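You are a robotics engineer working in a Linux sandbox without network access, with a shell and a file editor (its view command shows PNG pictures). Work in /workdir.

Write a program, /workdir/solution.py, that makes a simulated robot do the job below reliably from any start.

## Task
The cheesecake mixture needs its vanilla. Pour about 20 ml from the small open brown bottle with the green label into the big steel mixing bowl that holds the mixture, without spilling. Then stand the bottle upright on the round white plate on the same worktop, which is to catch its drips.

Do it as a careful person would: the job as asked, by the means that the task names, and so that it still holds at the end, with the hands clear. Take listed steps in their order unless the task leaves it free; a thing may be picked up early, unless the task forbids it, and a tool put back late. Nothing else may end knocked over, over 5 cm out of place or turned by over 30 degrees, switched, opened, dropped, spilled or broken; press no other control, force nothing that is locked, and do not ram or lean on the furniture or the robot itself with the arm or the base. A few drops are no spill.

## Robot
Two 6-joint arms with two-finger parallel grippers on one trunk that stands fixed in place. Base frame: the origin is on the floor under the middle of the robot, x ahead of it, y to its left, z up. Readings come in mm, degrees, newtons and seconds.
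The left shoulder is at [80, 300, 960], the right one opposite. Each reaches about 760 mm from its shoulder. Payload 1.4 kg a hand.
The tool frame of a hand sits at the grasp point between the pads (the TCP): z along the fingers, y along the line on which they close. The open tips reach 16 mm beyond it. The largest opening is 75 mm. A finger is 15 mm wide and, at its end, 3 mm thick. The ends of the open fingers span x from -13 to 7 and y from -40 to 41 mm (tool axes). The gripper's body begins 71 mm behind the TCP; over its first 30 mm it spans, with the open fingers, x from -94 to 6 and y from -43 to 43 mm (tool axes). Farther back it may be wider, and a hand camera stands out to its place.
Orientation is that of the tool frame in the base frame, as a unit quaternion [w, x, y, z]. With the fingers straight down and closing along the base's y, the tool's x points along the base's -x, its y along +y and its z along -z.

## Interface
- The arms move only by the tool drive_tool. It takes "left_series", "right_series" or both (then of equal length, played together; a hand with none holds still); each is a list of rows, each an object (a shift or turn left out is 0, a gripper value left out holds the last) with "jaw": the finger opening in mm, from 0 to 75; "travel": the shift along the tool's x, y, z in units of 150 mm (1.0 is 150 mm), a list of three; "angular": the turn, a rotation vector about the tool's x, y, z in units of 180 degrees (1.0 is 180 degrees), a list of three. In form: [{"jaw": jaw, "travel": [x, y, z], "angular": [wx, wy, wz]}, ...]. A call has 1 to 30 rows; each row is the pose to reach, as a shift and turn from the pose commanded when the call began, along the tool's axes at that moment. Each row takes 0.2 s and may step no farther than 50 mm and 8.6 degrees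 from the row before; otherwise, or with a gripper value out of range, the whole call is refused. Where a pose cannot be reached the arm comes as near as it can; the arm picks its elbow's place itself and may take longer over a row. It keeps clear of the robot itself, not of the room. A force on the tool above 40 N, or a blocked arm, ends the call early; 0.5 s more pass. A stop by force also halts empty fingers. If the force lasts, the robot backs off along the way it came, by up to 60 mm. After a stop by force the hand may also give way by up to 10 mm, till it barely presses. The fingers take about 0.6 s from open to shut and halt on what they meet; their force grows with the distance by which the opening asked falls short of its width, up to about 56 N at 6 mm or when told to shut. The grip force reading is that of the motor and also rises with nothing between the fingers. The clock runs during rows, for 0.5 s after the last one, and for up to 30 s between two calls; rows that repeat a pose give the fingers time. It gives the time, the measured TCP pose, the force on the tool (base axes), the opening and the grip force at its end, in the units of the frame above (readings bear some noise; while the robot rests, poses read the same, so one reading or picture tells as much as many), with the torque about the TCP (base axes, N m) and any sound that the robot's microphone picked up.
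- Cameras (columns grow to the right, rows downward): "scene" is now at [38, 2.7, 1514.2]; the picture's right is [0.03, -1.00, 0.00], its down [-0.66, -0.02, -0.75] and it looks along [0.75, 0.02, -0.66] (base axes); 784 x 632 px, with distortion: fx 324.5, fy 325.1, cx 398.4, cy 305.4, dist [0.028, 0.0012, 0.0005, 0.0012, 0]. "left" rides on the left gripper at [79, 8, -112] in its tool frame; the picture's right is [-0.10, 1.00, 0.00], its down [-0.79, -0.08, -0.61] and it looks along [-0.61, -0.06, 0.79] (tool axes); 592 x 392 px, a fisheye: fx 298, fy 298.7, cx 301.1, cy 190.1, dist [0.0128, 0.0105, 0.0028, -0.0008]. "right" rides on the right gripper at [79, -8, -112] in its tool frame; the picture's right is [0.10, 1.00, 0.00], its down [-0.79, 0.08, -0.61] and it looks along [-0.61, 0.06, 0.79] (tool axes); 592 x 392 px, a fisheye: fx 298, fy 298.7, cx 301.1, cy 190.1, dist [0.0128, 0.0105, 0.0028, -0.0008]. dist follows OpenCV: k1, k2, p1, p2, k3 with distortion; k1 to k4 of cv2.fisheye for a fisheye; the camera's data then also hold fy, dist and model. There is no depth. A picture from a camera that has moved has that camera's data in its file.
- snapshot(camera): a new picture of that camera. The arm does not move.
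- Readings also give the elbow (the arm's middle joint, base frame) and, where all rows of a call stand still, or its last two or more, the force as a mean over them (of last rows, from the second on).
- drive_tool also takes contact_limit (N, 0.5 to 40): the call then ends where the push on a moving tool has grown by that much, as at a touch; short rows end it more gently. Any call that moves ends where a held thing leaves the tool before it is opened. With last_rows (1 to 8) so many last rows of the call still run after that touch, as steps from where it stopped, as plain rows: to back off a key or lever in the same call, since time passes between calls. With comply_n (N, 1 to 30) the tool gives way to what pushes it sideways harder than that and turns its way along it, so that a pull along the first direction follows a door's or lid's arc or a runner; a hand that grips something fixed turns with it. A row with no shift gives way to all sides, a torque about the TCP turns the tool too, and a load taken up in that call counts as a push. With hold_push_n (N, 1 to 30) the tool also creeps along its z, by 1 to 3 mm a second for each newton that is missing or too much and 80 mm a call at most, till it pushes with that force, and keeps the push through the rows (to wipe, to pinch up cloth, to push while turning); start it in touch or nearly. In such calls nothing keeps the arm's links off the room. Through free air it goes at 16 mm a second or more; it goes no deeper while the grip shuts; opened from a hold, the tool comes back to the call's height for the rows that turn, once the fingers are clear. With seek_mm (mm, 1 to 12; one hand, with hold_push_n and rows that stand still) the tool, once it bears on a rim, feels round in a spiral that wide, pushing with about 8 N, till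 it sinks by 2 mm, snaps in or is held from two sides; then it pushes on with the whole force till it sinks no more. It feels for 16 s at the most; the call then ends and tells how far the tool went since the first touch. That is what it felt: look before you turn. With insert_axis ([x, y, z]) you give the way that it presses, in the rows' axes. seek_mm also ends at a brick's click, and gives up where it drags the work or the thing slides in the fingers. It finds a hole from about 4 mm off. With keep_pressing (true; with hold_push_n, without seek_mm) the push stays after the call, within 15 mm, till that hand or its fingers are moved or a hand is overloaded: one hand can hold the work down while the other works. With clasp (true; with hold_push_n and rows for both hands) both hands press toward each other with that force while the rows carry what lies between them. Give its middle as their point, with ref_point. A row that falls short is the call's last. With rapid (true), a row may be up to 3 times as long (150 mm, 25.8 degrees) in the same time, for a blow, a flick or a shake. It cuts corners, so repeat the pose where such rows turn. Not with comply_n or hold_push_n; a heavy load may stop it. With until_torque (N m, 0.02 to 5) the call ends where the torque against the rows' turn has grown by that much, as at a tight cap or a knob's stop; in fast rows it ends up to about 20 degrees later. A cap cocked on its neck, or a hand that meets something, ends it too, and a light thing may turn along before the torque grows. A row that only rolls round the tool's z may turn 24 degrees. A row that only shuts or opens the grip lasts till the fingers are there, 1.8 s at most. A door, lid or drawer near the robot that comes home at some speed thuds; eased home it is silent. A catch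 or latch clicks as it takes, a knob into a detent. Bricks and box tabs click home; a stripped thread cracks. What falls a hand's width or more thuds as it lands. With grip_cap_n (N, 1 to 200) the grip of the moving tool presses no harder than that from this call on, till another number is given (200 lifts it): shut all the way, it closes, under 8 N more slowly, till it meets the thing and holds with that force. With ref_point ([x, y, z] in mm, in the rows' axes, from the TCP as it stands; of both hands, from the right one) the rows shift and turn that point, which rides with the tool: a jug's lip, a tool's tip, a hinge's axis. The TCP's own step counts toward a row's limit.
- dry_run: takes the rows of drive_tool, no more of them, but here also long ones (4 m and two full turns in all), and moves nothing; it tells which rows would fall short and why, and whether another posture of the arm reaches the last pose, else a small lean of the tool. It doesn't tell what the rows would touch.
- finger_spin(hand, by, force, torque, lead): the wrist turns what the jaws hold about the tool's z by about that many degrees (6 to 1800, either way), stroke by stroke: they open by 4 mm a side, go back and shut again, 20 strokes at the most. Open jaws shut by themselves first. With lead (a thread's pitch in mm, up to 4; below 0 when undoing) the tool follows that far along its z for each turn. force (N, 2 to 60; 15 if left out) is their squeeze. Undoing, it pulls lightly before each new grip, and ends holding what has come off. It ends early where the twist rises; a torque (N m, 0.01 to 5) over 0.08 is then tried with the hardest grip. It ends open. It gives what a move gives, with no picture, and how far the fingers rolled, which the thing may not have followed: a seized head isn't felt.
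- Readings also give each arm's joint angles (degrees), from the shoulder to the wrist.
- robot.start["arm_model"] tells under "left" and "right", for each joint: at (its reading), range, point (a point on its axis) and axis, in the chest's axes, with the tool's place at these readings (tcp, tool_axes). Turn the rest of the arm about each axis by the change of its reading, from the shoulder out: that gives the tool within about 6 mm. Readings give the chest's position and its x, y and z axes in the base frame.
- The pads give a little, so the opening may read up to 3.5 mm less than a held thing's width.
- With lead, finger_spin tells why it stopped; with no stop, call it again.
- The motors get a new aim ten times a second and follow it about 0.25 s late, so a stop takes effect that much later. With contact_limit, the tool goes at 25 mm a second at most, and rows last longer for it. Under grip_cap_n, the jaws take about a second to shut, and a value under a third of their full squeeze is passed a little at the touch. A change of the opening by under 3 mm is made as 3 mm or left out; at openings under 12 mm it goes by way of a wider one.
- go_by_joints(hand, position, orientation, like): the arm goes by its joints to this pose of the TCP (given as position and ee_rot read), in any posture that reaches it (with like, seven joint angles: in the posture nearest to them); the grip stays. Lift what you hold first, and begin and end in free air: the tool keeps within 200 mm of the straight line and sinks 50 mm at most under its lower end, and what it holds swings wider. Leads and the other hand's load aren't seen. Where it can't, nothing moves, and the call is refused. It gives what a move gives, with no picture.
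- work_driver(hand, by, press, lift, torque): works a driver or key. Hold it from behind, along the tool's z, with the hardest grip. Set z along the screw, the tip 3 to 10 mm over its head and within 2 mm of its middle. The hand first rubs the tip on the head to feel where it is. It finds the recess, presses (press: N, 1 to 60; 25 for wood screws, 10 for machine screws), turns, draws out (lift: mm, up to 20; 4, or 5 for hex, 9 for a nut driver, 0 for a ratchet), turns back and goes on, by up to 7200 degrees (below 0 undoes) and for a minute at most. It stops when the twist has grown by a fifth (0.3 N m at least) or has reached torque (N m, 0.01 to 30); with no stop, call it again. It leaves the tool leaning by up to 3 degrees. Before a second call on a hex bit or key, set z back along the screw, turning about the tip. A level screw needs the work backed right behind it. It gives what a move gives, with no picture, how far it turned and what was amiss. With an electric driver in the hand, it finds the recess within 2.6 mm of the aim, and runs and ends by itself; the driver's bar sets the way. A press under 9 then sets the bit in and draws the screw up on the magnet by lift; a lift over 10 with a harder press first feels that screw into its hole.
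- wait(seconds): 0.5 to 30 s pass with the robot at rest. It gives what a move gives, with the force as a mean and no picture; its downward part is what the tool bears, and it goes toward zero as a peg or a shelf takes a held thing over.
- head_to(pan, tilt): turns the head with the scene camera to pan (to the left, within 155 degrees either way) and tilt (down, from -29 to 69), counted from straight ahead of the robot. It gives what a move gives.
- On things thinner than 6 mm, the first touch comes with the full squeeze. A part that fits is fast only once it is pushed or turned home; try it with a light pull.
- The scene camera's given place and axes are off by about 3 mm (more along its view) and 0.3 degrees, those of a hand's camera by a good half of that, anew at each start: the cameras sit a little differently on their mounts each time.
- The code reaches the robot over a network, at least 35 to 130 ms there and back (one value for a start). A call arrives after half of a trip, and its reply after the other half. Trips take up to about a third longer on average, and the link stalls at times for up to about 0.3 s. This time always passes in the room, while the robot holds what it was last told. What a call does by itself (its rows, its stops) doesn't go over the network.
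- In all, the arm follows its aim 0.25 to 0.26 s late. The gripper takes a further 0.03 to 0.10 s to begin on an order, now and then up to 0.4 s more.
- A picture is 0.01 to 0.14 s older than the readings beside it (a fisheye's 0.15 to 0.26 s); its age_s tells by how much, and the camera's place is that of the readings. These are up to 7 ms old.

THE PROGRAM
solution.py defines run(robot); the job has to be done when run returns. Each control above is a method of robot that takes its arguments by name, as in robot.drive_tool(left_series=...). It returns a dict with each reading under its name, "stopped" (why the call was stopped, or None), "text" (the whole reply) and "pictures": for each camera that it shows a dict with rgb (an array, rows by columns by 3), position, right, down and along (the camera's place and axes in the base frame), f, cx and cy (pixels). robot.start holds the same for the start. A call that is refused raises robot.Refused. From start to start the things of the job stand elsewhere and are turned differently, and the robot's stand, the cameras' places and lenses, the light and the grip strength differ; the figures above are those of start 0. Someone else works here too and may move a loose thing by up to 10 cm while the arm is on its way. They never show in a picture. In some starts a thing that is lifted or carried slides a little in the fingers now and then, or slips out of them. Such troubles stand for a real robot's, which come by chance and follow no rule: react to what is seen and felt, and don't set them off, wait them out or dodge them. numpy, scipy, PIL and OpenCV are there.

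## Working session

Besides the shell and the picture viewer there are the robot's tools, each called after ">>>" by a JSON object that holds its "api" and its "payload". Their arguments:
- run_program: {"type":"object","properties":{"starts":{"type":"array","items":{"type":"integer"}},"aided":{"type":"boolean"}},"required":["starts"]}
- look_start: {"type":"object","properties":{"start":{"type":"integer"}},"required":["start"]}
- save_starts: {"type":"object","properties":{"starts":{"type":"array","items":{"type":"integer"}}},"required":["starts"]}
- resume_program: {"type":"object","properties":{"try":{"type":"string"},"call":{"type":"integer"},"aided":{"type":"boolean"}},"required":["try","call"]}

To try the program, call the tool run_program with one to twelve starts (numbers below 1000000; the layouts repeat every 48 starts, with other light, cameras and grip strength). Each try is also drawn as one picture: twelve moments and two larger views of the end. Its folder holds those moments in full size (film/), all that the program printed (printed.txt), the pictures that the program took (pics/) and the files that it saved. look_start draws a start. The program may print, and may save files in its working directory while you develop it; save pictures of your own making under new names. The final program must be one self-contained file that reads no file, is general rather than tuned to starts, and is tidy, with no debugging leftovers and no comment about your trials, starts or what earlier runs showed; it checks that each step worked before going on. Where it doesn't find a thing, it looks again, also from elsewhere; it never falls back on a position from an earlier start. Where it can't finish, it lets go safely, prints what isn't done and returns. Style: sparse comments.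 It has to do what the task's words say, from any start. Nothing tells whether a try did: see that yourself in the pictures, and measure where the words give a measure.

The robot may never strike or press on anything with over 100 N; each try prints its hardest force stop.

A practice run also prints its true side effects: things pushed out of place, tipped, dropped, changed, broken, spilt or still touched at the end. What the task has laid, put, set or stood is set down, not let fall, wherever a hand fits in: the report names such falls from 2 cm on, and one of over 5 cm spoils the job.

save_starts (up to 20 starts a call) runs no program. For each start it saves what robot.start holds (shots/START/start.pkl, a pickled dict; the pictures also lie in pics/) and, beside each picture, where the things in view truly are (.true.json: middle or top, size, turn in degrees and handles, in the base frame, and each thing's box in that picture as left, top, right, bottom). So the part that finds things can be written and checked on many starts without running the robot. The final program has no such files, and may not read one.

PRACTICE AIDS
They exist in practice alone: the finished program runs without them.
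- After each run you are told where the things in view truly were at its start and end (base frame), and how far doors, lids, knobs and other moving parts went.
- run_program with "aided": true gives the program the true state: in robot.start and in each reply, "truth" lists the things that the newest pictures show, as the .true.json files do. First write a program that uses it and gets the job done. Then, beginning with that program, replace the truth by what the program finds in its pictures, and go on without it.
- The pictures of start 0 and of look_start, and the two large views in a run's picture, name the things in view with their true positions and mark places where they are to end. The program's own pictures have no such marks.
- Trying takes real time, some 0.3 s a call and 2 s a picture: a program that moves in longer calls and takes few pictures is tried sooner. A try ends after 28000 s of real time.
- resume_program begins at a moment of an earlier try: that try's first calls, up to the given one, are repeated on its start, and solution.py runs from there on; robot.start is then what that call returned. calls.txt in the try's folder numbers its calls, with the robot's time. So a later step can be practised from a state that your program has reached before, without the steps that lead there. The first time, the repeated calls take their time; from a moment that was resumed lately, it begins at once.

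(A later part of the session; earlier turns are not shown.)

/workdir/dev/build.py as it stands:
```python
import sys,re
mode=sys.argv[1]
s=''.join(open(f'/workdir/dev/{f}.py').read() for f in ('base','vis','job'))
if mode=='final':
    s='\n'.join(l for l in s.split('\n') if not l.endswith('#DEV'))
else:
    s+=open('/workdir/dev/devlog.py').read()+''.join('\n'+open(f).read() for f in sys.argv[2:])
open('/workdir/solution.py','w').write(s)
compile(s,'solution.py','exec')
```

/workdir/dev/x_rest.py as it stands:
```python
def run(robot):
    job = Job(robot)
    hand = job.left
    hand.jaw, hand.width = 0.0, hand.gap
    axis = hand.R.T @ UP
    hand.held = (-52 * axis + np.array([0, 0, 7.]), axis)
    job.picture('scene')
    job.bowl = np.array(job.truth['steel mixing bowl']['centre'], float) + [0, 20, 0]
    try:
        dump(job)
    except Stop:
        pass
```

>>> {"api": "run_program", "payload": {"starts": [192,194,195,196,198,199,201,204,206,207]}}

```text
start 192: the program ran to its end; ended at 151 s after 256 calls; force stops 0; side effects: none; picture: runs/057_start192/film.png
truly, at the start (base frame, mm): vanilla extract bottle middle [580.0, 79.0, 962.0], turned -72.0 degrees; steel mixing bowl middle [720.0, 302.0, 973.0], turned -45.0 degrees; side plate middle [716.0, -163.0, 910.0], turned -70.0 degrees; mixer speed switch middle [438.0, 425.0, 1014.0], slid to -0.0 (shut 0.0, open 21.0); hand mixer middle [498.0, 397.0, 1002.0], turned -26.0 degrees; beater eject button middle [444.0, 423.0, 1062.0], slid to -0.0 (shut 0.0, open 5.0); beater middle [599.0, 329.0, 1057.0], turned 64.0 degrees; beater middle [614.0, 361.0, 1057.0], turned 64.0 degrees; right pan cupboard door middle [462.0, 357.0, 509.0], turned to 0.0 degrees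 (shut 0.0, open 92.0); front left ring key middle [713.0, 197.0, 903.0], slid to -0.0 (shut 0.0, open 2.0); back left ring key middle [732.0, 179.0, 903.0], slid to -0.0 (shut 0.0, open 2.0); dessert glass middle [449.0, 723.0, 941.0], turned -45.0 degrees
truly, at the end (base frame, mm): vanilla extract bottle middle [697.0, -164.0, 968.0], turned -94.0 degrees; steel mixing bowl middle [720.0, 302.0, 973.0], turned -45.0 degrees; side plate middle [716.0, -163.0, 910.0], turned -70.0 degrees; mixer speed switch middle [438.0, 425.0, 1014.0], slid to -0.0 (shut 0.0, open 21.0); beater eject button middle [444.0, 423.0, 1062.0], slid to -0.0 (shut 0.0, open 5.0); hand mixer middle [498.0, 397.0, 1002.0], turned -26.0 degrees; beater middle [599.0, 329.0, 1057.0], turned 64.0 degrees; beater middle [614.0, 361.0, 1057.0], turned 64.0 degrees; front left ring key middle [713.0, 197.0, 903.0], slid to -0.0 (shut 0.0, open 2.0); back left ring key middle [732.0, 179.0, 903.0], slid to -0.0 (shut 0.0, open 2.0)
truly, parts that move: mixer speed switch slides from 0 (shut) to 21 (open) mm: -0 at the start, -0 to -0 on the way, -0 at the end; beater eject button slides from 0 (shut) to 5 (open) mm: -0 at the start, -0 to -0 on the way, -0 at the end; right pan cupboard door turns from 0 (shut) to 92 (open) degrees: 0 at the start, 0 to 0 on the way, 0 at the end; front left ring key slides from 0 (shut) to 2 (open) mm: -0 at the start, -0 to -0 on the way, -0 at the end; back left ring key slides from 0 (shut) to 2 (open) mm: -0 at the start, -0 to -0 on the way, -0 at the end; front right ring key slides from 0 (shut) to 2 (open) mm: -0 at the start, -0 to -0 on the way, -0 at the end; back right ring key slides from 0 (shut) to 2 (open) mm: -0 at the start, -0 to -0 on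 the way, -0 at the end; hob minus key slides from 0 (shut) to 2 (open) mm: -0 at the start, -0 to -0 on the way, -0 at the end
The vanilla is poured and the bottle stands on the plate.

start 194: the program ran to its end; ended at 138 s after 212 calls; force stops 0; side effects: none; picture: runs/057_start194/film.png
truly, at the start (base frame, mm): vanilla extract bottle middle [581.0, 60.0, 962.0], turned -159.0 degrees; steel mixing bowl middle [685.0, 266.0, 973.0], turned -45.0 degrees; side plate middle [706.0, -228.0, 910.0], turned -146.0 degrees; hand mixer middle [463.0, 361.0, 1002.0], turned -26.0 degrees; beater middle [563.0, 294.0, 1057.0], turned 64.0 degrees; beater middle [579.0, 326.0, 1057.0], turned 64.0 degrees; front left ring key middle [678.0, 162.0, 903.0], slid to -0.0 (shut 0.0, open 2.0); back left ring key middle [697.0, 144.0, 903.0], slid to -0.0 (shut 0.0, open 2.0); right pan cupboard door middle [427.0, 321.0, 509.0], turned to 0.0 degrees (shut 0.0, open 92.0); bamboo chopping board middle [642.0, 542.0, 911.0], turned -47.0 degrees; strawberry middle [617.0, 589.0, 941.0], turned -25.0 degrees; top baking drawer middle [799.0, -170.0, 756.0], slid to 0.0 (shut 0.0, open 380.0)
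truly, at the end (base frame, mm): vanilla extract bottle middle [691.0, -221.0, 968.0], turned 142.0 degrees; steel mixing bowl middle [685.0, 266.0, 973.0], turned -45.0 degrees; side plate middle [706.0, -228.0, 910.0], turned -146.0 degrees; mixer speed switch middle [403.0, 390.0, 1014.0], slid to -0.0 (shut 0.0, open 21.0); beater eject button middle [409.0, 387.0, 1062.0], slid to -0.0 (shut 0.0, open 5.0); hand mixer middle [463.0, 361.0, 1002.0], turned -26.0 degrees; beater middle [563.0, 294.0, 1057.0], turned 64.0 degrees; beater middle [579.0, 326.0, 1057.0], turned 64.0 degrees; front left ring key middle [678.0, 162.0, 903.0], slid to -0.0 (shut 0.0, open 2.0); back left ring key middle [697.0, 144.0, 903.0], slid to -0.0 (shut 0.0, open 2.0); front right ring key middle [715.0, 125.0, 903.0], slid to -0.0 (shut 0.0, open 2.0); dessert glass middle [414.0, 688.0, 941.0], turned -45.0 degrees
truly, parts that move: front left ring key slides from 0 (shut) to 2 (open) mm: -0 at the start, -0 to -0 on the way, -0 at the end; back left ring key slides from 0 (shut) to 2 (open) mm: -0 at the start, -0 to -0 on the way, -0 at the end; right pan cupboard door turns from 0 (shut) to 92 (open) degrees: 0 at the start, 0 to 0 on the way, 0 at the end; top baking drawer slides from 0 (shut) to 380 (open) mm: 0 at the start, 0 to 0 on the way, 0 at the end; front right ring key slides from 0 (shut) to 2 (open) mm: -0 at the start, -0 to -0 on the way, -0 at the end; back right ring key slides from 0 (shut) to 2 (open) mm: -0 at the start, -0 to -0 on the way, -0 at the end; hob minus key slides from 0 (shut) to 2 (open) mm: -0 at the start, -0 to -0 on the way, -0 at the end; hob plus key slides from 0 (shut) to 2 (open) mm: -0 at the start, -0 to -0 on the way, -0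 at the end
The vanilla is poured and the bottle stands on the plate.

start 195: the program ran to its end; ended at 152 s after 351 calls; force stops 0; side effects: none; picture: runs/057_start195/film.png
truly, at the start (base frame, mm): vanilla extract bottle middle [648.0, -40.0, 962.0], turned 86.0 degrees; steel mixing bowl middle [649.0, 231.0, 973.0], turned -45.0 degrees; side plate middle [614.0, -225.0, 910.0], turned -42.0 degrees; mixer speed switch middle [368.0, 355.0, 1014.0], slid to -0.0 (shut 0.0, open 21.0); hand mixer middle [428.0, 326.0, 1002.0], turned -26.0 degrees; beater middle [528.0, 258.0, 1057.0], turned 64.0 degrees; beater middle [543.0, 291.0, 1057.0], turned 64.0 degrees; front left ring key middle [643.0, 127.0, 903.0], slid to -0.0 (shut 0.0, open 2.0); right pan cupboard door middle [391.0, 286.0, 509.0], turned to 0.0 degrees (shut 0.0, open 92.0); back left ring key middle [661.0, 108.0, 903.0], slid to -0.0 (shut 0.0, open 2.0); top baking drawer middle [764.0, -205.0, 756.0], slid to 0.0 (shut 0.0, open 380.0); bamboo chopping board middle [607.0, 507.0, 911.0], turned -47.0 degrees; front right ring key middle [680.0, 90.0, 903.0], slid to -0.0 (shut 0.0, open 2.0); black bottle cap middle [785.0, -148.0, 908.0], turned -45.0 degrees; dessert glass middle [378.0, 653.0, 941.0], turned -45.0 degrees; strawberry middle [582.0, 554.0, 941.0], turned -25.0 degrees
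truly, at the end (base frame, mm): vanilla extract bottle middle [615.0, -218.0, 968.0], turned 58.0 degrees; steel mixing bowl middle [649.0, 231.0, 973.0], turned -45.0 degrees; side plate middle [614.0, -225.0, 910.0], turned -42.0 degrees; mixer speed switch middle [368.0, 355.0, 1014.0], slid to -0.0 (shut 0.0, open 21.0); hand mixer middle [428.0, 326.0, 1002.0], turned -26.0 degrees; beater middle [528.0, 258.0, 1057.0], turned 64.0 degrees; beater middle [543.0, 291.0, 1057.0], turned 64.0 degrees; front left ring key middle [643.0, 127.0, 903.0], slid to -0.0 (shut 0.0, open 2.0); bamboo chopping board middle [607.0, 507.0, 911.0], turned -47.0 degrees; back left ring key middle [661.0, 108.0, 903.0], slid to -0.0 (shut 0.0, open 2.0); dessert glass middle [378.0, 653.0, 941.0], turned -45.0 degrees; strawberry middle [582.0, 554.0, 941.0], turned -25.0 degrees; front right ring key middle [680.0, 90.0, 903.0], slid to -0.0 (shut 0.0, open 2.0); back right ring key middle [698.0, 71.0, 903.0], slid to -0.0 (shut 0.0, open 2.0)
truly, parts that move: mixer speed switch slides from 0 (shut) to 21 (open) mm: -0 at the start, -0 to -0 on the way, -0 at the end; front left ring key slides from 0 (shut) to 2 (open) mm: -0 at the start, -0 to -0 on the way, -0 at the end; right pan cupboard door turns from 0 (shut) to 92 (open) degrees: 0 at the start, 0 to 0 on the way, 0 at the end; back left ring key slides from 0 (shut) to 2 (open) mm: -0 at the start, -0 to -0 on the way, -0 at the end; top baking drawer slides from 0 (shut) to 380 (open) mm: 0 at the start, 0 to 0 on the way, 0 at the end; front right ring key slides from 0 (shut) to 2 (open) mm: -0 at the start, -0 to -0 on the way, -0 at the end; back right ring key slides from 0 (shut) to 2 (open) mm: -0 at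 the start, -0 to -0 on the way, -0 at the end; hob minus key slides from 0 (shut) to 2 (open) mm: -0 at the start, -0 to -0 on the way, -0 at the end
The vanilla is poured and the bottle stands on the plate.

start 196: the program ran to its end; ended at 152 s after 345 calls; force stops 0; side effects: none; picture: runs/057_start196/film.png
truly, at the start (base frame, mm): vanilla extract bottle middle [549.0, 77.0, 962.0], turned 164.0 degrees; steel mixing bowl middle [685.0, 266.0, 973.0], turned -45.0 degrees; side plate middle [679.0, -113.0, 910.0], turned -45.0 degrees; hand mixer middle [463.0, 361.0, 1002.0], turned -26.0 degrees; beater middle [563.0, 294.0, 1057.0], turned 64.0 degrees; beater middle [579.0, 326.0, 1057.0], turned 64.0 degrees; front left ring key middle [678.0, 162.0, 903.0], slid to -0.0 (shut 0.0, open 2.0); back left ring key middle [697.0, 144.0, 903.0], slid to -0.0 (shut 0.0, open 2.0); front right ring key middle [715.0, 125.0, 903.0], slid to -0.0 (shut 0.0, open 2.0); back right ring key middle [733.0, 107.0, 903.0], slid to -0.0 (shut 0.0, open 2.0); right pan cupboard door middle [427.0, 321.0, 509.0], turned to 0.0 degrees (shut 0.0, open 92.0); hob minus key middle [759.0, 81.0, 903.0], slid to -0.0 (shut 0.0, open 2.0); bamboo chopping board middle [642.0, 542.0, 911.0], turned -47.0 degrees; hob plus key middle [779.0, 61.0, 903.0], slid to -0.0 (shut 0.0, open 2.0); strawberry middle [617.0, 589.0, 941.0], turned -25.0 degrees; top baking drawer middle [799.0, -170.0, 756.0], slid to 0.0 (shut 0.0, open 380.0)
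truly, at the end (base frame, mm): vanilla extract bottle middle [673.0, -117.0, 968.0], turned 126.0 degrees; steel mixing bowl middle [685.0, 266.0, 973.0], turned -45.0 degrees; side plate middle [679.0, -113.0, 910.0], turned -45.0 degrees; mixer speed switch middle [403.0, 390.0, 1014.0], slid to -0.0 (shut 0.0, open 21.0); hand mixer middle [463.0, 361.0, 1002.0], turned -26.0 degrees; beater middle [563.0, 294.0, 1057.0], turned 64.0 degrees; beater middle [579.0, 326.0, 1057.0], turned 64.0 degrees; front left ring key middle [678.0, 162.0, 903.0], slid to -0.0 (shut 0.0, open 2.0); back left ring key middle [697.0, 144.0, 903.0], slid to -0.0 (shut 0.0, open 2.0); front right ring key middle [715.0, 125.0, 903.0], slid to -0.0 (shut 0.0, open 2.0); dessert glass middle [414.0, 688.0, 941.0], turned -45.0 degrees; bamboo chopping board middle [642.0, 542.0, 911.0], turned -47.0 degrees
truly, parts that move: front left ring key slides from 0 (shut) to 2 (open) mm: -0 at the start, -0 to -0 on the way, -0 at the end; back left ring key slides from 0 (shut) to 2 (open) mm: -0 at the start, -0 to -0 on the way, -0 at the end; front right ring key slides from 0 (shut) to 2 (open) mm: -0 at the start, -0 to -0 on the way, -0 at the end; back right ring key slides from 0 (shut) to 2 (open) mm: -0 at the start, -0 to -0 on the way, -0 at the end; right pan cupboard door turns from 0 (shut) to 92 (open) degrees: 0 at the start, 0 to 0 on the way, 0 at the end; hob minus key slides from 0 (shut) to 2 (open) mm: -0 at the start, -0 to -0 on the way, -0 at the end; hob plus key slides from 0 (shut) to 2 (open) mm: -0 at the start, -0 to -0 on the way, -0 at the end; top baking drawer slides from 0 (shut) to 380 (open) mm: 0 at the start, 0 to 0 on the way, 0 at the end
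The vanilla is poured and the bottle stands on the plate.

start 198: the program ran to its end; ended at 162 s after 300 calls; force stops 0; side effects: none; picture: runs/057_start198/film.png
truly, at the start (base frame, mm): vanilla extract bottle middle [528.0, 78.0, 962.0], turned -143.0 degrees; steel mixing bowl middle [649.0, 302.0, 973.0], turned -45.0 degrees; side plate middle [621.0, -147.0, 910.0], turned -107.0 degrees; mixer speed switch middle [368.0, 425.0, 1014.0], slid to -0.0 (shut 0.0, open 21.0); hand mixer middle [428.0, 397.0, 1002.0], turned -26.0 degrees; beater middle [528.0, 329.0, 1057.0], turned 64.0 degrees; beater middle [543.0, 361.0, 1057.0], turned 64.0 degrees; front left ring key middle [643.0, 197.0, 903.0], slid to -0.0 (shut 0.0, open 2.0); back left ring key middle [661.0, 179.0, 903.0], slid to -0.0 (shut 0.0, open 2.0); right pan cupboard door middle [391.0, 357.0, 509.0], turned to 0.0 degrees (shut 0.0, open 92.0); front right ring key middle [680.0, 161.0, 903.0], slid to -0.0 (shut 0.0, open 2.0); bamboo chopping board middle [607.0, 577.0, 911.0], turned -47.0 degrees; back right ring key middle [698.0, 142.0, 903.0], slid to -0.0 (shut 0.0, open 2.0); top baking drawer middle [764.0, -134.0, 756.0], slid to 0.0 (shut 0.0, open 380.0); strawberry middle [582.0, 624.0, 941.0], turned -25.0 degrees; dessert glass middle [378.0, 723.0, 941.0], turned -45.0 degrees
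truly, at the end (base frame, mm): vanilla extract bottle middle [631.0, -146.0, 968.0], turned -163.0 degrees; steel mixing bowl middle [649.0, 302.0, 973.0], turned -45.0 degrees; side plate middle [621.0, -147.0, 910.0], turned -107.0 degrees; hand mixer middle [428.0, 397.0, 1002.0], turned -26.0 degrees; beater middle [528.0, 329.0, 1057.0], turned 64.0 degrees; beater middle [543.0, 361.0, 1057.0], turned 64.0 degrees; front left ring key middle [643.0, 197.0, 903.0], slid to -0.0 (shut 0.0, open 2.0); back left ring key middle [661.0, 179.0, 903.0], slid to -0.0 (shut 0.0, open 2.0); front right ring key middle [680.0, 161.0, 903.0], slid to -0.0 (shut 0.0, open 2.0); back right ring key middle [698.0, 142.0, 903.0], slid to -0.0 (shut 0.0, open 2.0); bamboo chopping board middle [607.0, 577.0, 911.0], turned -47.0 degrees
truly, parts that move: mixer speed switch slides from 0 (shut) to 21 (open) mm: -0 at the start, -0 to -0 on the way, -0 at the end; front left ring key slides from 0 (shut) to 2 (open) mm: -0 at the start, -0 to -0 on the way, -0 at the end; back left ring key slides from 0 (shut) to 2 (open) mm: -0 at the start, -0 to -0 on the way, -0 at the end; right pan cupboard door turns from 0 (shut) to 92 (open) degrees: 0 at the start, 0 to 0 on the way, 0 at the end; front right ring key slides from 0 (shut) to 2 (open) mm: -0 at the start, -0 to -0 on the way, -0 at the end; back right ring key slides from 0 (shut) to 2 (open) mm: -0 at the start, -0 to -0 on the way, -0 at the end; top baking drawer slides from 0 (shut) to 380 (open) mm: 0 at the start, 0 to 0 on the way, 0 at the end; hob minus key slides from 0 (shut) to 2 (open) mm: -0 at the start, -0 to -0 on the way, -0 at the end
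The vanilla is poured and the bottle stands on the plate.

start 199: the program ran to its end; ended at 151 s after 346 calls; force stops 0; side effects: none; picture: runs/057_start199/film.png
truly, at the start (base frame, mm): vanilla extract bottle middle [564.0, 30.0, 962.0], turned 38.0 degrees; steel mixing bowl middle [685.0, 266.0, 973.0], turned -45.0 degrees; side plate middle [680.0, -227.0, 910.0], turned 30.0 degrees; hand mixer middle [463.0, 361.0, 1002.0], turned -26.0 degrees; beater middle [563.0, 294.0, 1057.0], turned 64.0 degrees; beater middle [579.0, 326.0, 1057.0], turned 64.0 degrees; front left ring key middle [678.0, 162.0, 903.0], slid to -0.0 (shut 0.0, open 2.0); back left ring key middle [697.0, 144.0, 903.0], slid to -0.0 (shut 0.0, open 2.0); front right ring key middle [715.0, 125.0, 903.0], slid to -0.0 (shut 0.0, open 2.0); back right ring key middle [733.0, 107.0, 903.0], slid to -0.0 (shut 0.0, open 2.0); right pan cupboard door middle [427.0, 321.0, 509.0], turned to 0.0 degrees (shut 0.0, open 92.0); hob minus key middle [759.0, 81.0, 903.0], slid to -0.0 (shut 0.0, open 2.0); bamboo chopping board middle [642.0, 542.0, 911.0], turned -47.0 degrees; hob plus key middle [779.0, 61.0, 903.0], slid to -0.0 (shut 0.0, open 2.0); strawberry middle [617.0, 589.0, 941.0], turned -25.0 degrees; top baking drawer middle [799.0, -170.0, 756.0], slid to 0.0 (shut 0.0, open 380.0)
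truly, at the end (base frame, mm): vanilla extract bottle middle [690.0, -223.0, 968.0], turned 19.0 degrees; steel mixing bowl middle [685.0, 266.0, 973.0], turned -45.0 degrees; side plate middle [680.0, -227.0, 910.0], turned 30.0 degrees; mixer speed switch middle [403.0, 390.0, 1014.0], slid to -0.0 (shut 0.0, open 21.0); beater eject button middle [409.0, 387.0, 1062.0], slid to -0.0 (shut 0.0, open 5.0); hand mixer middle [463.0, 361.0, 1002.0], turned -26.0 degrees; beater middle [563.0, 294.0, 1057.0], turned 64.0 degrees; beater middle [579.0, 326.0, 1057.0], turned 64.0 degrees; front left ring key middle [678.0, 162.0, 903.0], slid to -0.0 (shut 0.0, open 2.0); back left ring key middle [697.0, 144.0, 903.0], slid to -0.0 (shut 0.0, open 2.0); dessert glass middle [414.0, 688.0, 941.0], turned -45.0 degrees; front right ring key middle [715.0, 125.0, 903.0], slid to -0.0 (shut 0.0, open 2.0); bamboo chopping board middle [642.0, 542.0, 911.0], turned -47.0 degrees
truly, parts that move: front left ring key slides from 0 (shut) to 2 (open) mm: -0 at the start, -0 to -0 on the way, -0 at the end; back left ring key slides from 0 (shut) to 2 (open) mm: -0 at the start, -0 to -0 on the way, -0 at the end; front right ring key slides from 0 (shut) to 2 (open) mm: -0 at the start, -0 to -0 on the way, -0 at the end; back right ring key slides from 0 (shut) to 2 (open) mm: -0 at the start, -0 to -0 on the way, -0 at the end; right pan cupboard door turns from 0 (shut) to 92 (open) degrees: 0 at the start, 0 to 0 on the way, 0 at the end; hob minus key slides from 0 (shut) to 2 (open) mm: -0 at the start, -0 to -0 on the way, -0 at the end; hob plus key slides from 0 (shut) to 2 (open) mm: -0 at the start, -0 to -0 on the way, -0 at the end; top baking drawer slides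 from 0 (shut) to 380 (open) mm: 0 at the start, 0 to 0 on the way, 0 at the end
The vanilla is poured and the bottle stands on the plate.

start 201: the program ran to its end; ended at 136 s after 239 calls; force stops 0; side effects: none; picture: runs/057_start201/film.png
truly, at the start (base frame, mm): vanilla extract bottle middle [586.0, -47.0, 962.0], turned 159.0 degrees; steel mixing bowl middle [685.0, 266.0, 973.0], turned -45.0 degrees; side plate middle [668.0, -209.0, 910.0], turned 130.0 degrees; hand mixer middle [463.0, 361.0, 1002.0], turned -26.0 degrees; beater middle [563.0, 294.0, 1057.0], turned 64.0 degrees; beater middle [579.0, 326.0, 1057.0], turned 64.0 degrees; front left ring key middle [678.0, 162.0, 903.0], slid to -0.0 (shut 0.0, open 2.0); back left ring key middle [697.0, 144.0, 903.0], slid to -0.0 (shut 0.0, open 2.0); front right ring key middle [715.0, 125.0, 903.0], slid to -0.0 (shut 0.0, open 2.0); back right ring key middle [733.0, 107.0, 903.0], slid to -0.0 (shut 0.0, open 2.0); right pan cupboard door middle [427.0, 321.0, 509.0], turned to 0.0 degrees (shut 0.0, open 92.0); hob minus key middle [759.0, 81.0, 903.0], slid to -0.0 (shut 0.0, open 2.0); bamboo chopping board middle [642.0, 542.0, 911.0], turned -47.0 degrees; hob plus key middle [779.0, 61.0, 903.0], slid to -0.0 (shut 0.0, open 2.0); strawberry middle [617.0, 589.0, 941.0], turned -25.0 degrees; top baking drawer middle [799.0, -170.0, 756.0], slid to 0.0 (shut 0.0, open 380.0)
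truly, at the end (base frame, mm): vanilla extract bottle middle [673.0, -210.0, 968.0], turned 145.0 degrees; steel mixing bowl middle [685.0, 266.0, 973.0], turned -45.0 degrees; side plate middle [668.0, -209.0, 910.0], turned 130.0 degrees; mixer speed switch middle [403.0, 390.0, 1014.0], slid to -0.0 (shut 0.0, open 21.0); beater eject button middle [409.0, 387.0, 1062.0], slid to -0.0 (shut 0.0, open 5.0); hand mixer middle [463.0, 361.0, 1002.0], turned -26.0 degrees; beater middle [563.0, 294.0, 1057.0], turned 64.0 degrees; beater middle [579.0, 326.0, 1057.0], turned 64.0 degrees; front left ring key middle [678.0, 162.0, 903.0], slid to -0.0 (shut 0.0, open 2.0); back left ring key middle [697.0, 144.0, 903.0], slid to -0.0 (shut 0.0, open 2.0); front right ring key middle [715.0, 125.0, 903.0], slid to -0.0 (shut 0.0, open 2.0); dessert glass middle [414.0, 688.0, 941.0], turned -45.0 degrees; bamboo chopping board middle [642.0, 542.0, 911.0], turned -47.0 degrees
truly, parts that move: front left ring key slides from 0 (shut) to 2 (open) mm: -0 at the start, -0 to -0 on the way, -0 at the end; back left ring key slides from 0 (shut) to 2 (open) mm: -0 at the start, -0 to -0 on the way, -0 at the end; front right ring key slides from 0 (shut) to 2 (open) mm: -0 at the start, -0 to -0 on the way, -0 at the end; back right ring key slides from 0 (shut) to 2 (open) mm: -0 at the start, -0 to -0 on the way, -0 at the end; right pan cupboard door turns from 0 (shut) to 92 (open) degrees: 0 at the start, 0 to 0 on the way, 0 at the end; hob minus key slides from 0 (shut) to 2 (open) mm: -0 at the start, -0 to -0 on the way, -0 at the end; hob plus key slides from 0 (shut) to 2 (open) mm: -0 at the start, -0 to -0 on the way, -0 at the end; top baking drawer slides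 from 0 (shut) to 380 (open) mm: 0 at the start, 0 to 0 on the way, 0 at the end
The vanilla is poured and the bottle stands on the plate.

start 204: the program ran to its end; ended at 157 s after 239 calls; force stops 0; side effects: none; picture: runs/057_start204/film.png
truly, at the start (base frame, mm): vanilla extract bottle middle [563.0, 55.0, 962.0], turned 173.0 degrees; steel mixing bowl middle [720.0, 302.0, 973.0], turned -45.0 degrees; side plate middle [692.0, -132.0, 910.0], turned -152.0 degrees; mixer speed switch middle [438.0, 425.0, 1014.0], slid to -0.0 (shut 0.0, open 21.0); hand mixer middle [498.0, 397.0, 1002.0], turned -26.0 degrees; beater eject button middle [444.0, 423.0, 1062.0], slid to -0.0 (shut 0.0, open 5.0); beater middle [599.0, 329.0, 1057.0], turned 64.0 degrees; beater middle [614.0, 361.0, 1057.0], turned 64.0 degrees; right pan cupboard door middle [462.0, 357.0, 509.0], turned to 0.0 degrees (shut 0.0, open 92.0); front left ring key middle [713.0, 197.0, 903.0], slid to -0.0 (shut 0.0, open 2.0); back left ring key middle [732.0, 179.0, 903.0], slid to -0.0 (shut 0.0, open 2.0); dessert glass middle [449.0, 723.0, 941.0], turned -45.0 degrees
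truly, at the end (base frame, mm): vanilla extract bottle middle [677.0, -139.0, 968.0], turned 150.0 degrees; steel mixing bowl middle [720.0, 302.0, 973.0], turned -45.0 degrees; side plate middle [692.0, -132.0, 910.0], turned -152.0 degrees; mixer speed switch middle [438.0, 425.0, 1014.0], slid to -0.0 (shut 0.0, open 21.0); beater eject button middle [444.0, 423.0, 1062.0], slid to -0.0 (shut 0.0, open 5.0); hand mixer middle [498.0, 397.0, 1002.0], turned -26.0 degrees; beater middle [599.0, 329.0, 1057.0], turned 64.0 degrees; beater middle [614.0, 361.0, 1057.0], turned 64.0 degrees; front left ring key middle [713.0, 197.0, 903.0], slid to -0.0 (shut 0.0, open 2.0); back left ring key middle [732.0, 179.0, 903.0], slid to -0.0 (shut 0.0, open 2.0)
truly, parts that move: mixer speed switch slides from 0 (shut) to 21 (open) mm: -0 at the start, -0 to -0 on the way, -0 at the end; beater eject button slides from 0 (shut) to 5 (open) mm: -0 at the start, -0 to -0 on the way, -0 at the end; right pan cupboard door turns from 0 (shut) to 92 (open) degrees: 0 at the start, 0 to 0 on the way, 0 at the end; front left ring key slides from 0 (shut) to 2 (open) mm: -0 at the start, -0 to -0 on the way, -0 at the end; back left ring key slides from 0 (shut) to 2 (open) mm: -0 at the start, -0 to -0 on the way, -0 at the end; front right ring key slides from 0 (shut) to 2 (open) mm: -0 at the start, -0 to -0 on the way, -0 at the end; back right ring key slides from 0 (shut) to 2 (open) mm: -0 at the start, -0 to -0 on the way, -0 at the end; hob minus key slides from 0 (shut) to 2 (open) mm: -0 at the start, -0 to -0 on the way, -0 at the end
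the bottle has slid too far in the fingers; trying again
The vanilla is poured and the bottle stands on the plate.

start 206: the program ran to its end; ended at 144 s after 299 calls; force stops 0; side effects: none; picture: runs/057_start206/film.png
truly, at the start (base frame, mm): vanilla extract bottle middle [573.0, 60.0, 962.0], turned 75.0 degrees; steel mixing bowl middle [685.0, 266.0, 973.0], turned -45.0 degrees; side plate middle [675.0, -185.0, 910.0], turned 142.0 degrees; hand mixer middle [463.0, 361.0, 1002.0], turned -26.0 degrees; beater middle [563.0, 294.0, 1057.0], turned 64.0 degrees; beater middle [579.0, 326.0, 1057.0], turned 64.0 degrees; front left ring key middle [678.0, 162.0, 903.0], slid to -0.0 (shut 0.0, open 2.0); back left ring key middle [697.0, 144.0, 903.0], slid to -0.0 (shut 0.0, open 2.0); front right ring key middle [715.0, 125.0, 903.0], slid to -0.0 (shut 0.0, open 2.0); back right ring key middle [733.0, 107.0, 903.0], slid to -0.0 (shut 0.0, open 2.0); right pan cupboard door middle [427.0, 321.0, 509.0], turned to 0.0 degrees (shut 0.0, open 92.0); hob minus key middle [759.0, 81.0, 903.0], slid to -0.0 (shut 0.0, open 2.0); bamboo chopping board middle [642.0, 542.0, 911.0], turned -47.0 degrees; hob plus key middle [779.0, 61.0, 903.0], slid to -0.0 (shut 0.0, open 2.0); strawberry middle [617.0, 589.0, 941.0], turned -25.0 degrees; top baking drawer middle [799.0, -170.0, 756.0], slid to 0.0 (shut 0.0, open 380.0)
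truly, at the end (base frame, mm): vanilla extract bottle middle [678.0, -180.0, 968.0], turned 24.0 degrees; steel mixing bowl middle [685.0, 266.0, 973.0], turned -45.0 degrees; side plate middle [675.0, -185.0, 910.0], turned 142.0 degrees; mixer speed switch middle [403.0, 390.0, 1014.0], slid to -0.0 (shut 0.0, open 21.0); hand mixer middle [463.0, 361.0, 1002.0], turned -26.0 degrees; beater middle [563.0, 294.0, 1057.0], turned 64.0 degrees; beater middle [579.0, 326.0, 1057.0], turned 64.0 degrees; front left ring key middle [678.0, 162.0, 903.0], slid to -0.0 (shut 0.0, open 2.0); back left ring key middle [697.0, 144.0, 903.0], slid to -0.0 (shut 0.0, open 2.0); dessert glass middle [414.0, 688.0, 941.0], turned -45.0 degrees; front right ring key middle [715.0, 125.0, 903.0], slid to -0.0 (shut 0.0, open 2.0); bamboo chopping board middle [642.0, 542.0, 911.0], turned -47.0 degrees
truly, parts that move: front left ring key slides from 0 (shut) to 2 (open) mm: -0 at the start, -0 to -0 on the way, -0 at the end; back left ring key slides from 0 (shut) to 2 (open) mm: -0 at the start, -0 to -0 on the way, -0 at the end; front right ring key slides from 0 (shut) to 2 (open) mm: -0 at the start, -0 to -0 on the way, -0 at the end; back right ring key slides from 0 (shut) to 2 (open) mm: -0 at the start, -0 to -0 on the way, -0 at the end; right pan cupboard door turns from 0 (shut) to 92 (open) degrees: 0 at the start, 0 to 0 on the way, 0 at the end; hob minus key slides from 0 (shut) to 2 (open) mm: -0 at the start, -0 to -0 on the way, -0 at the end; hob plus key slides from 0 (shut) to 2 (open) mm: -0 at the start, -0 to -0 on the way, -0 at the end; top baking drawer slides from 0 (shut) to 380 (open) mm: 0 at the start, 0 to 0 on the way, 0 at the end
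The vanilla is poured and the bottle stands on the plate.

start 207: the program ran to its end; ended at 165 s after 289 calls; force stops 0; side effects: none; picture: runs/057_start207/film.png
truly, at the start (base frame, mm): vanilla extract bottle middle [554.0, 37.0, 962.0], turned -160.0 degrees; steel mixing bowl middle [685.0, 266.0, 973.0], turned -45.0 degrees; side plate middle [682.0, -189.0, 910.0], turned 60.0 degrees; hand mixer middle [463.0, 361.0, 1002.0], turned -26.0 degrees; beater middle [563.0, 294.0, 1057.0], turned 64.0 degrees; beater middle [579.0, 326.0, 1057.0], turned 64.0 degrees; front left ring key middle [678.0, 162.0, 903.0], slid to -0.0 (shut 0.0, open 2.0); back left ring key middle [697.0, 144.0, 903.0], slid to -0.0 (shut 0.0, open 2.0); front right ring key middle [715.0, 125.0, 903.0], slid to -0.0 (shut 0.0, open 2.0); back right ring key middle [733.0, 107.0, 903.0], slid to -0.0 (shut 0.0, open 2.0); right pan cupboard door middle [427.0, 321.0, 509.0], turned to 0.0 degrees (shut 0.0, open 92.0); hob minus key middle [759.0, 81.0, 903.0], slid to -0.0 (shut 0.0, open 2.0); bamboo chopping board middle [642.0, 542.0, 911.0], turned -47.0 degrees; hob plus key middle [779.0, 61.0, 903.0], slid to -0.0 (shut 0.0, open 2.0); strawberry middle [617.0, 589.0, 941.0], turned -25.0 degrees; top baking drawer middle [799.0, -170.0, 756.0], slid to 0.0 (shut 0.0, open 380.0)
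truly, at the end (base frame, mm): vanilla extract bottle middle [690.0, -185.0, 968.0], turned 174.0 degrees; steel mixing bowl middle [685.0, 266.0, 973.0], turned -45.0 degrees; side plate middle [682.0, -189.0, 910.0], turned 60.0 degrees; mixer speed switch middle [403.0, 390.0, 1014.0], slid to -0.0 (shut 0.0, open 21.0); beater eject button middle [409.0, 387.0, 1062.0], slid to -0.0 (shut 0.0, open 5.0); hand mixer middle [463.0, 361.0, 1002.0], turned -26.0 degrees; beater middle [563.0, 294.0, 1057.0], turned 64.0 degrees; beater middle [579.0, 326.0, 1057.0], turned 64.0 degrees; front left ring key middle [678.0, 162.0, 903.0], slid to -0.0 (shut 0.0, open 2.0); back left ring key middle [697.0, 144.0, 903.0], slid to -0.0 (shut 0.0, open 2.0); front right ring key middle [715.0, 125.0, 903.0], slid to -0.0 (shut 0.0, open 2.0); dessert glass middle [414.0, 688.0, 941.0], turned -45.0 degrees; bamboo chopping board middle [642.0, 542.0, 911.0], turned -47.0 degrees
truly, parts that move: front left ring key slides from 0 (shut) to 2 (open) mm: -0 at the start, -0 to -0 on the way, -0 at the end; back left ring key slides from 0 (shut) to 2 (open) mm: -0 at the start, -0 to -0 on the way, -0 at the end; front right ring key slides from 0 (shut) to 2 (open) mm: -0 at the start, -0 to -0 on the way, -0 at the end; back right ring key slides from 0 (shut) to 2 (open) mm: -0 at the start, -0 to -0 on the way, -0 at the end; right pan cupboard door turns from 0 (shut) to 92 (open) degrees: 0 at the start, 0 to 0 on the way, 0 at the end; hob minus key slides from 0 (shut) to 2 (open) mm: -0 at the start, -0 to -0 on the way, -0 at the end; hob plus key slides from 0 (shut) to 2 (open) mm: -0 at the start, -0 to -0 on the way, -0 at the end; top baking drawer slides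 from 0 (shut) to 380 (open) mm: 0 at the start, 0 to 0 on the way, 0 at the end
the bottle slid down to its neck; trying again
The vanilla is poured and the bottle stands on the plate.
```

```bash
cd /workdir; python3 dev/build.py dev dev/x_rest.py; for s in 192 194 195 196 198 199 201 204 206 207; do echo $s $(grep -n wait runs/057_start$s/calls.txt | tail -1) $(cmp runs/057_start$s/solution.py dev/final_v10.py && echo v10); done
```

```text
192 189:189 84.6 s wait v10
194 156:156 78.7 s wait v10
195 287:287 92.0 s wait v10
196 283:283 91.6 s wait v10
198 244:244 101.6 s wait v10
199 287:287 92.0 s wait v10
201 188:188 82.5 s wait v10
204 181:181 98.5 s wait v10
206 241:241 86.3 s wait v10
207 215:215 85.6 s wait v10
```

View /workdir/runs/057_start207/film.png

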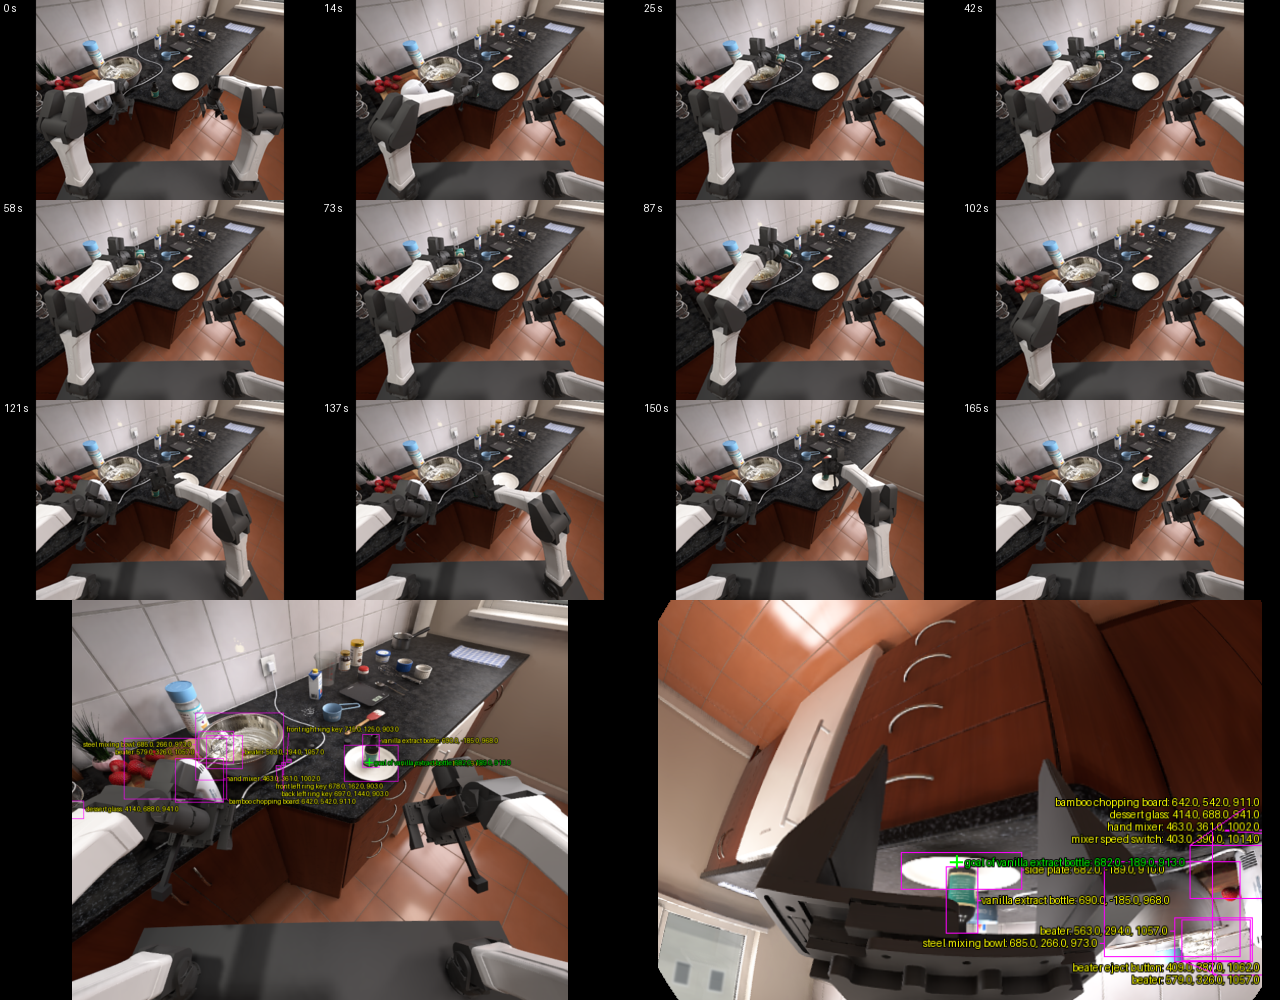

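>>> {"api": "resume_program", "payload": {"try": "057_start192", "call": 191, "aided": true}}

```text
start 192: the program ran to its end; ended at 121 s after 7 calls; force stops 0; side effects: vanilla bottle tipped; spilled 55 ml or g; vanilla bottle is still touched; something was spilt; picture: runs/058_start192/film.png
truly, at the start (base frame, mm): vanilla extract bottle middle [580.0, 79.0, 962.0], turned -72.0 degrees; steel mixing bowl middle [720.0, 302.0, 973.0], turned -45.0 degrees; side plate middle [716.0, -163.0, 910.0], turned -70.0 degrees; mixer speed switch middle [438.0, 425.0, 1014.0], slid to -0.0 (shut 0.0, open 21.0); hand mixer middle [498.0, 397.0, 1002.0], turned -26.0 degrees; beater eject button middle [444.0, 423.0, 1062.0], slid to -0.0 (shut 0.0, open 5.0); beater middle [599.0, 329.0, 1057.0], turned 64.0 degrees; beater middle [614.0, 361.0, 1057.0], turned 64.0 degrees; right pan cupboard door middle [462.0, 357.0, 509.0], turned to 0.0 degrees (shut 0.0, open 92.0); front left ring key middle [713.0, 197.0, 903.0], slid to -0.0 (shut 0.0, open 2.0); back left ring key middle [732.0, 179.0, 903.0], slid to -0.0 (shut 0.0, open 2.0); dessert glass middle [449.0, 723.0, 941.0], turned -45.0 degrees
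truly, at the end (base frame, mm): vanilla extract bottle middle [646.0, -12.0, 1184.0], turned 67.0 degrees; steel mixing bowl middle [720.0, 302.0, 973.0], turned -45.0 degrees; side plate middle [716.0, -163.0, 910.0], turned -70.0 degrees; hob minus key middle [795.0, 116.0, 903.0], slid to -0.0 (shut 0.0, open 2.0); back right ring key middle [769.0, 142.0, 903.0], slid to -0.0 (shut 0.0, open 2.0); hob plus key middle [815.0, 96.0, 903.0], slid to -0.0 (shut 0.0, open 2.0); black bottle cap middle [856.0, -78.0, 908.0], turned -45.0 degrees; front right ring key middle [750.0, 161.0, 903.0], slid to -0.0 (shut 0.0, open 2.0); hob power key middle [841.0, 70.0, 903.0], slid to -0.0 (shut 0.0, open 2.0); back left ring key middle [732.0, 179.0, 903.0], slid to -0.0 (shut 0.0, open 2.0); beater middle [599.0, 329.0, 1057.0], turned 64.0 degrees; front left ring key middle [713.0, 197.0, 903.0], slid to -0.0 (shut 0.0, open 2.0); beater middle [614.0, 361.0, 1057.0], turned 64.0 degrees; mixer cord middle [916.0, 187.0, 909.0]
truly, parts that move: mixer speed switch slides from 0 (shut) to 21 (open) mm: -0 at the start, -0 to -0 on the way, -0 at the end; beater eject button slides from 0 (shut) to 5 (open) mm: -0 at the start, -0 to -0 on the way, -0 at the end; right pan cupboard door turns from 0 (shut) to 92 (open) degrees: 0 at the start, 0 to 0 on the way, 0 at the end; front left ring key slides from 0 (shut) to 2 (open) mm: -0 at the start, -0 to -0 on the way, -0 at the end; back left ring key slides from 0 (shut) to 2 (open) mm: -0 at the start, -0 to -0 on the way, -0 at the end; front right ring key slides from 0 (shut) to 2 (open) mm: -0 at the start, -0 to -0 on the way, -0 at the end; back right ring key slides from 0 (shut) to 2 (open) mm: -0 at the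 start, -0 to -0 on the way, -0 at the end; hob minus key slides from 0 (shut) to 2 (open) mm: -0 at the start, -0 to -0 on the way, -0 at the end
```

>>> {"api": "resume_program", "payload": {"try": "057_start194", "call": 158, "aided": true}}

```text
start 194: the program ran to its end; ended at 113 s after 7 calls; force stops 0; side effects: vanilla bottle tipped; spilled 61 ml or g; vanilla bottle is still touched; something was spilt; picture: runs/059_start194/film.png
truly, at the start (base frame, mm): vanilla extract bottle middle [581.0, 60.0, 962.0], turned -159.0 degrees; steel mixing bowl middle [685.0, 266.0, 973.0], turned -45.0 degrees; side plate middle [706.0, -228.0, 910.0], turned -146.0 degrees; hand mixer middle [463.0, 361.0, 1002.0], turned -26.0 degrees; beater middle [563.0, 294.0, 1057.0], turned 64.0 degrees; beater middle [579.0, 326.0, 1057.0], turned 64.0 degrees; front left ring key middle [678.0, 162.0, 903.0], slid to -0.0 (shut 0.0, open 2.0); back left ring key middle [697.0, 144.0, 903.0], slid to -0.0 (shut 0.0, open 2.0); right pan cupboard door middle [427.0, 321.0, 509.0], turned to 0.0 degrees (shut 0.0, open 92.0); bamboo chopping board middle [642.0, 542.0, 911.0], turned -47.0 degrees; strawberry middle [617.0, 589.0, 941.0], turned -25.0 degrees; top baking drawer middle [799.0, -170.0, 756.0], slid to 0.0 (shut 0.0, open 380.0)
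truly, at the end (base frame, mm): vanilla extract bottle middle [570.0, -35.0, 1213.0], turned -163.0 degrees; steel mixing bowl middle [685.0, 266.0, 973.0], turned -45.0 degrees; side plate middle [706.0, -228.0, 910.0], turned -146.0 degrees; beater middle [563.0, 294.0, 1057.0], turned 64.0 degrees; back right ring key middle [733.0, 107.0, 903.0], slid to -0.0 (shut 0.0, open 2.0); front right ring key middle [715.0, 125.0, 903.0], slid to -0.0 (shut 0.0, open 2.0); back left ring key middle [697.0, 144.0, 903.0], slid to -0.0 (shut 0.0, open 2.0); hob minus key middle [759.0, 81.0, 903.0], slid to -0.0 (shut 0.0, open 2.0); front left ring key middle [678.0, 162.0, 903.0], slid to -0.0 (shut 0.0, open 2.0); beater middle [579.0, 326.0, 1057.0], turned 64.0 degrees; hob plus key middle [779.0, 61.0, 903.0], slid to -0.0 (shut 0.0, open 2.0); hob power key middle [805.0, 35.0, 903.0], slid to -0.0 (shut 0.0, open 2.0); black bottle cap middle [820.0, -113.0, 908.0], turned -45.0 degrees
truly, parts that move: front left ring key slides from 0 (shut) to 2 (open) mm: -0 at the start, -0 to -0 on the way, -0 at the end; back left ring key slides from 0 (shut) to 2 (open) mm: -0 at the start, -0 to -0 on the way, -0 at the end; right pan cupboard door turns from 0 (shut) to 92 (open) degrees: 0 at the start, 0 to 0 on the way, 0 at the end; top baking drawer slides from 0 (shut) to 380 (open) mm: 0 at the start, 0 to 0 on the way, 0 at the end; back right ring key slides from 0 (shut) to 2 (open) mm: -0 at the start, -0 to -0 on the way, -0 at the end; front right ring key slides from 0 (shut) to 2 (open) mm: -0 at the start, -0 to -0 on the way, -0 at the end; hob minus key slides from 0 (shut) to 2 (open) mm: -0 at the start, -0 to -0 on the way, -0 at the end; hob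 plus key slides from 0 (shut) to 2 (open) mm: -0 at the start, -0 to -0 on the way, -0 at the end
```

>>> {"api": "resume_program", "payload": {"try": "057_start195", "call": 289, "aided": true}}

```text
start 195: the program ran to its end; ended at 128 s after 7 calls; force stops 0; side effects: vanilla bottle tipped; spilled 39 ml or g; vanilla bottle is still touched; something was spilt; picture: runs/060_start195/film.png
truly, at the start (base frame, mm): vanilla extract bottle middle [648.0, -40.0, 962.0], turned 86.0 degrees; steel mixing bowl middle [649.0, 231.0, 973.0], turned -45.0 degrees; side plate middle [614.0, -225.0, 910.0], turned -42.0 degrees; mixer speed switch middle [368.0, 355.0, 1014.0], slid to -0.0 (shut 0.0, open 21.0); hand mixer middle [428.0, 326.0, 1002.0], turned -26.0 degrees; beater middle [528.0, 258.0, 1057.0], turned 64.0 degrees; beater middle [543.0, 291.0, 1057.0], turned 64.0 degrees; front left ring key middle [643.0, 127.0, 903.0], slid to -0.0 (shut 0.0, open 2.0); right pan cupboard door middle [391.0, 286.0, 509.0], turned to 0.0 degrees (shut 0.0, open 92.0); back left ring key middle [661.0, 108.0, 903.0], slid to -0.0 (shut 0.0, open 2.0); top baking drawer middle [764.0, -205.0, 756.0], slid to 0.0 (shut 0.0, open 380.0); bamboo chopping board middle [607.0, 507.0, 911.0], turned -47.0 degrees; front right ring key middle [680.0, 90.0, 903.0], slid to -0.0 (shut 0.0, open 2.0); black bottle cap middle [785.0, -148.0, 908.0], turned -45.0 degrees; dessert glass middle [378.0, 653.0, 941.0], turned -45.0 degrees; strawberry middle [582.0, 554.0, 941.0], turned -25.0 degrees
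truly, at the end (base frame, mm): vanilla extract bottle middle [542.0, -82.0, 1199.0], turned -72.0 degrees; steel mixing bowl middle [649.0, 231.0, 973.0], turned -45.0 degrees; side plate middle [614.0, -225.0, 910.0], turned -42.0 degrees; beater middle [528.0, 258.0, 1057.0], turned 64.0 degrees; back right ring key middle [698.0, 71.0, 903.0], slid to -0.0 (shut 0.0, open 2.0); front right ring key middle [680.0, 90.0, 903.0], slid to -0.0 (shut 0.0, open 2.0); hob minus key middle [724.0, 45.0, 903.0], slid to -0.0 (shut 0.0, open 2.0); back left ring key middle [661.0, 108.0, 903.0], slid to -0.0 (shut 0.0, open 2.0); hob plus key middle [744.0, 25.0, 903.0], slid to -0.0 (shut 0.0, open 2.0); front left ring key middle [643.0, 127.0, 903.0], slid to -0.0 (shut 0.0, open 2.0); hob power key middle [770.0, -1.0, 903.0], slid to -0.0 (shut 0.0, open 2.0); black bottle cap middle [785.0, -148.0, 908.0], turned -45.0 degrees; beater middle [543.0, 291.0, 1057.0], turned 64.0 degrees
truly, parts that move: mixer speed switch slides from 0 (shut) to 21 (open) mm: -0 at the start, -0 to -0 on the way, -0 at the end; front left ring key slides from 0 (shut) to 2 (open) mm: -0 at the start, -0 to -0 on the way, -0 at the end; right pan cupboard door turns from 0 (shut) to 92 (open) degrees: 0 at the start, 0 to 0 on the way, 0 at the end; back left ring key slides from 0 (shut) to 2 (open) mm: -0 at the start, -0 to -0 on the way, -0 at the end; top baking drawer slides from 0 (shut) to 380 (open) mm: 0 at the start, 0 to 0 on the way, 0 at the end; front right ring key slides from 0 (shut) to 2 (open) mm: -0 at the start, -0 to -0 on the way, -0 at the end; back right ring key slides from 0 (shut) to 2 (open) mm: -0 at the start, -0 to -0 on the way, -0 at the end; hob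 minus key slides from 0 (shut) to 2 (open) mm: -0 at the start, -0 to -0 on the way, -0 at the end
```

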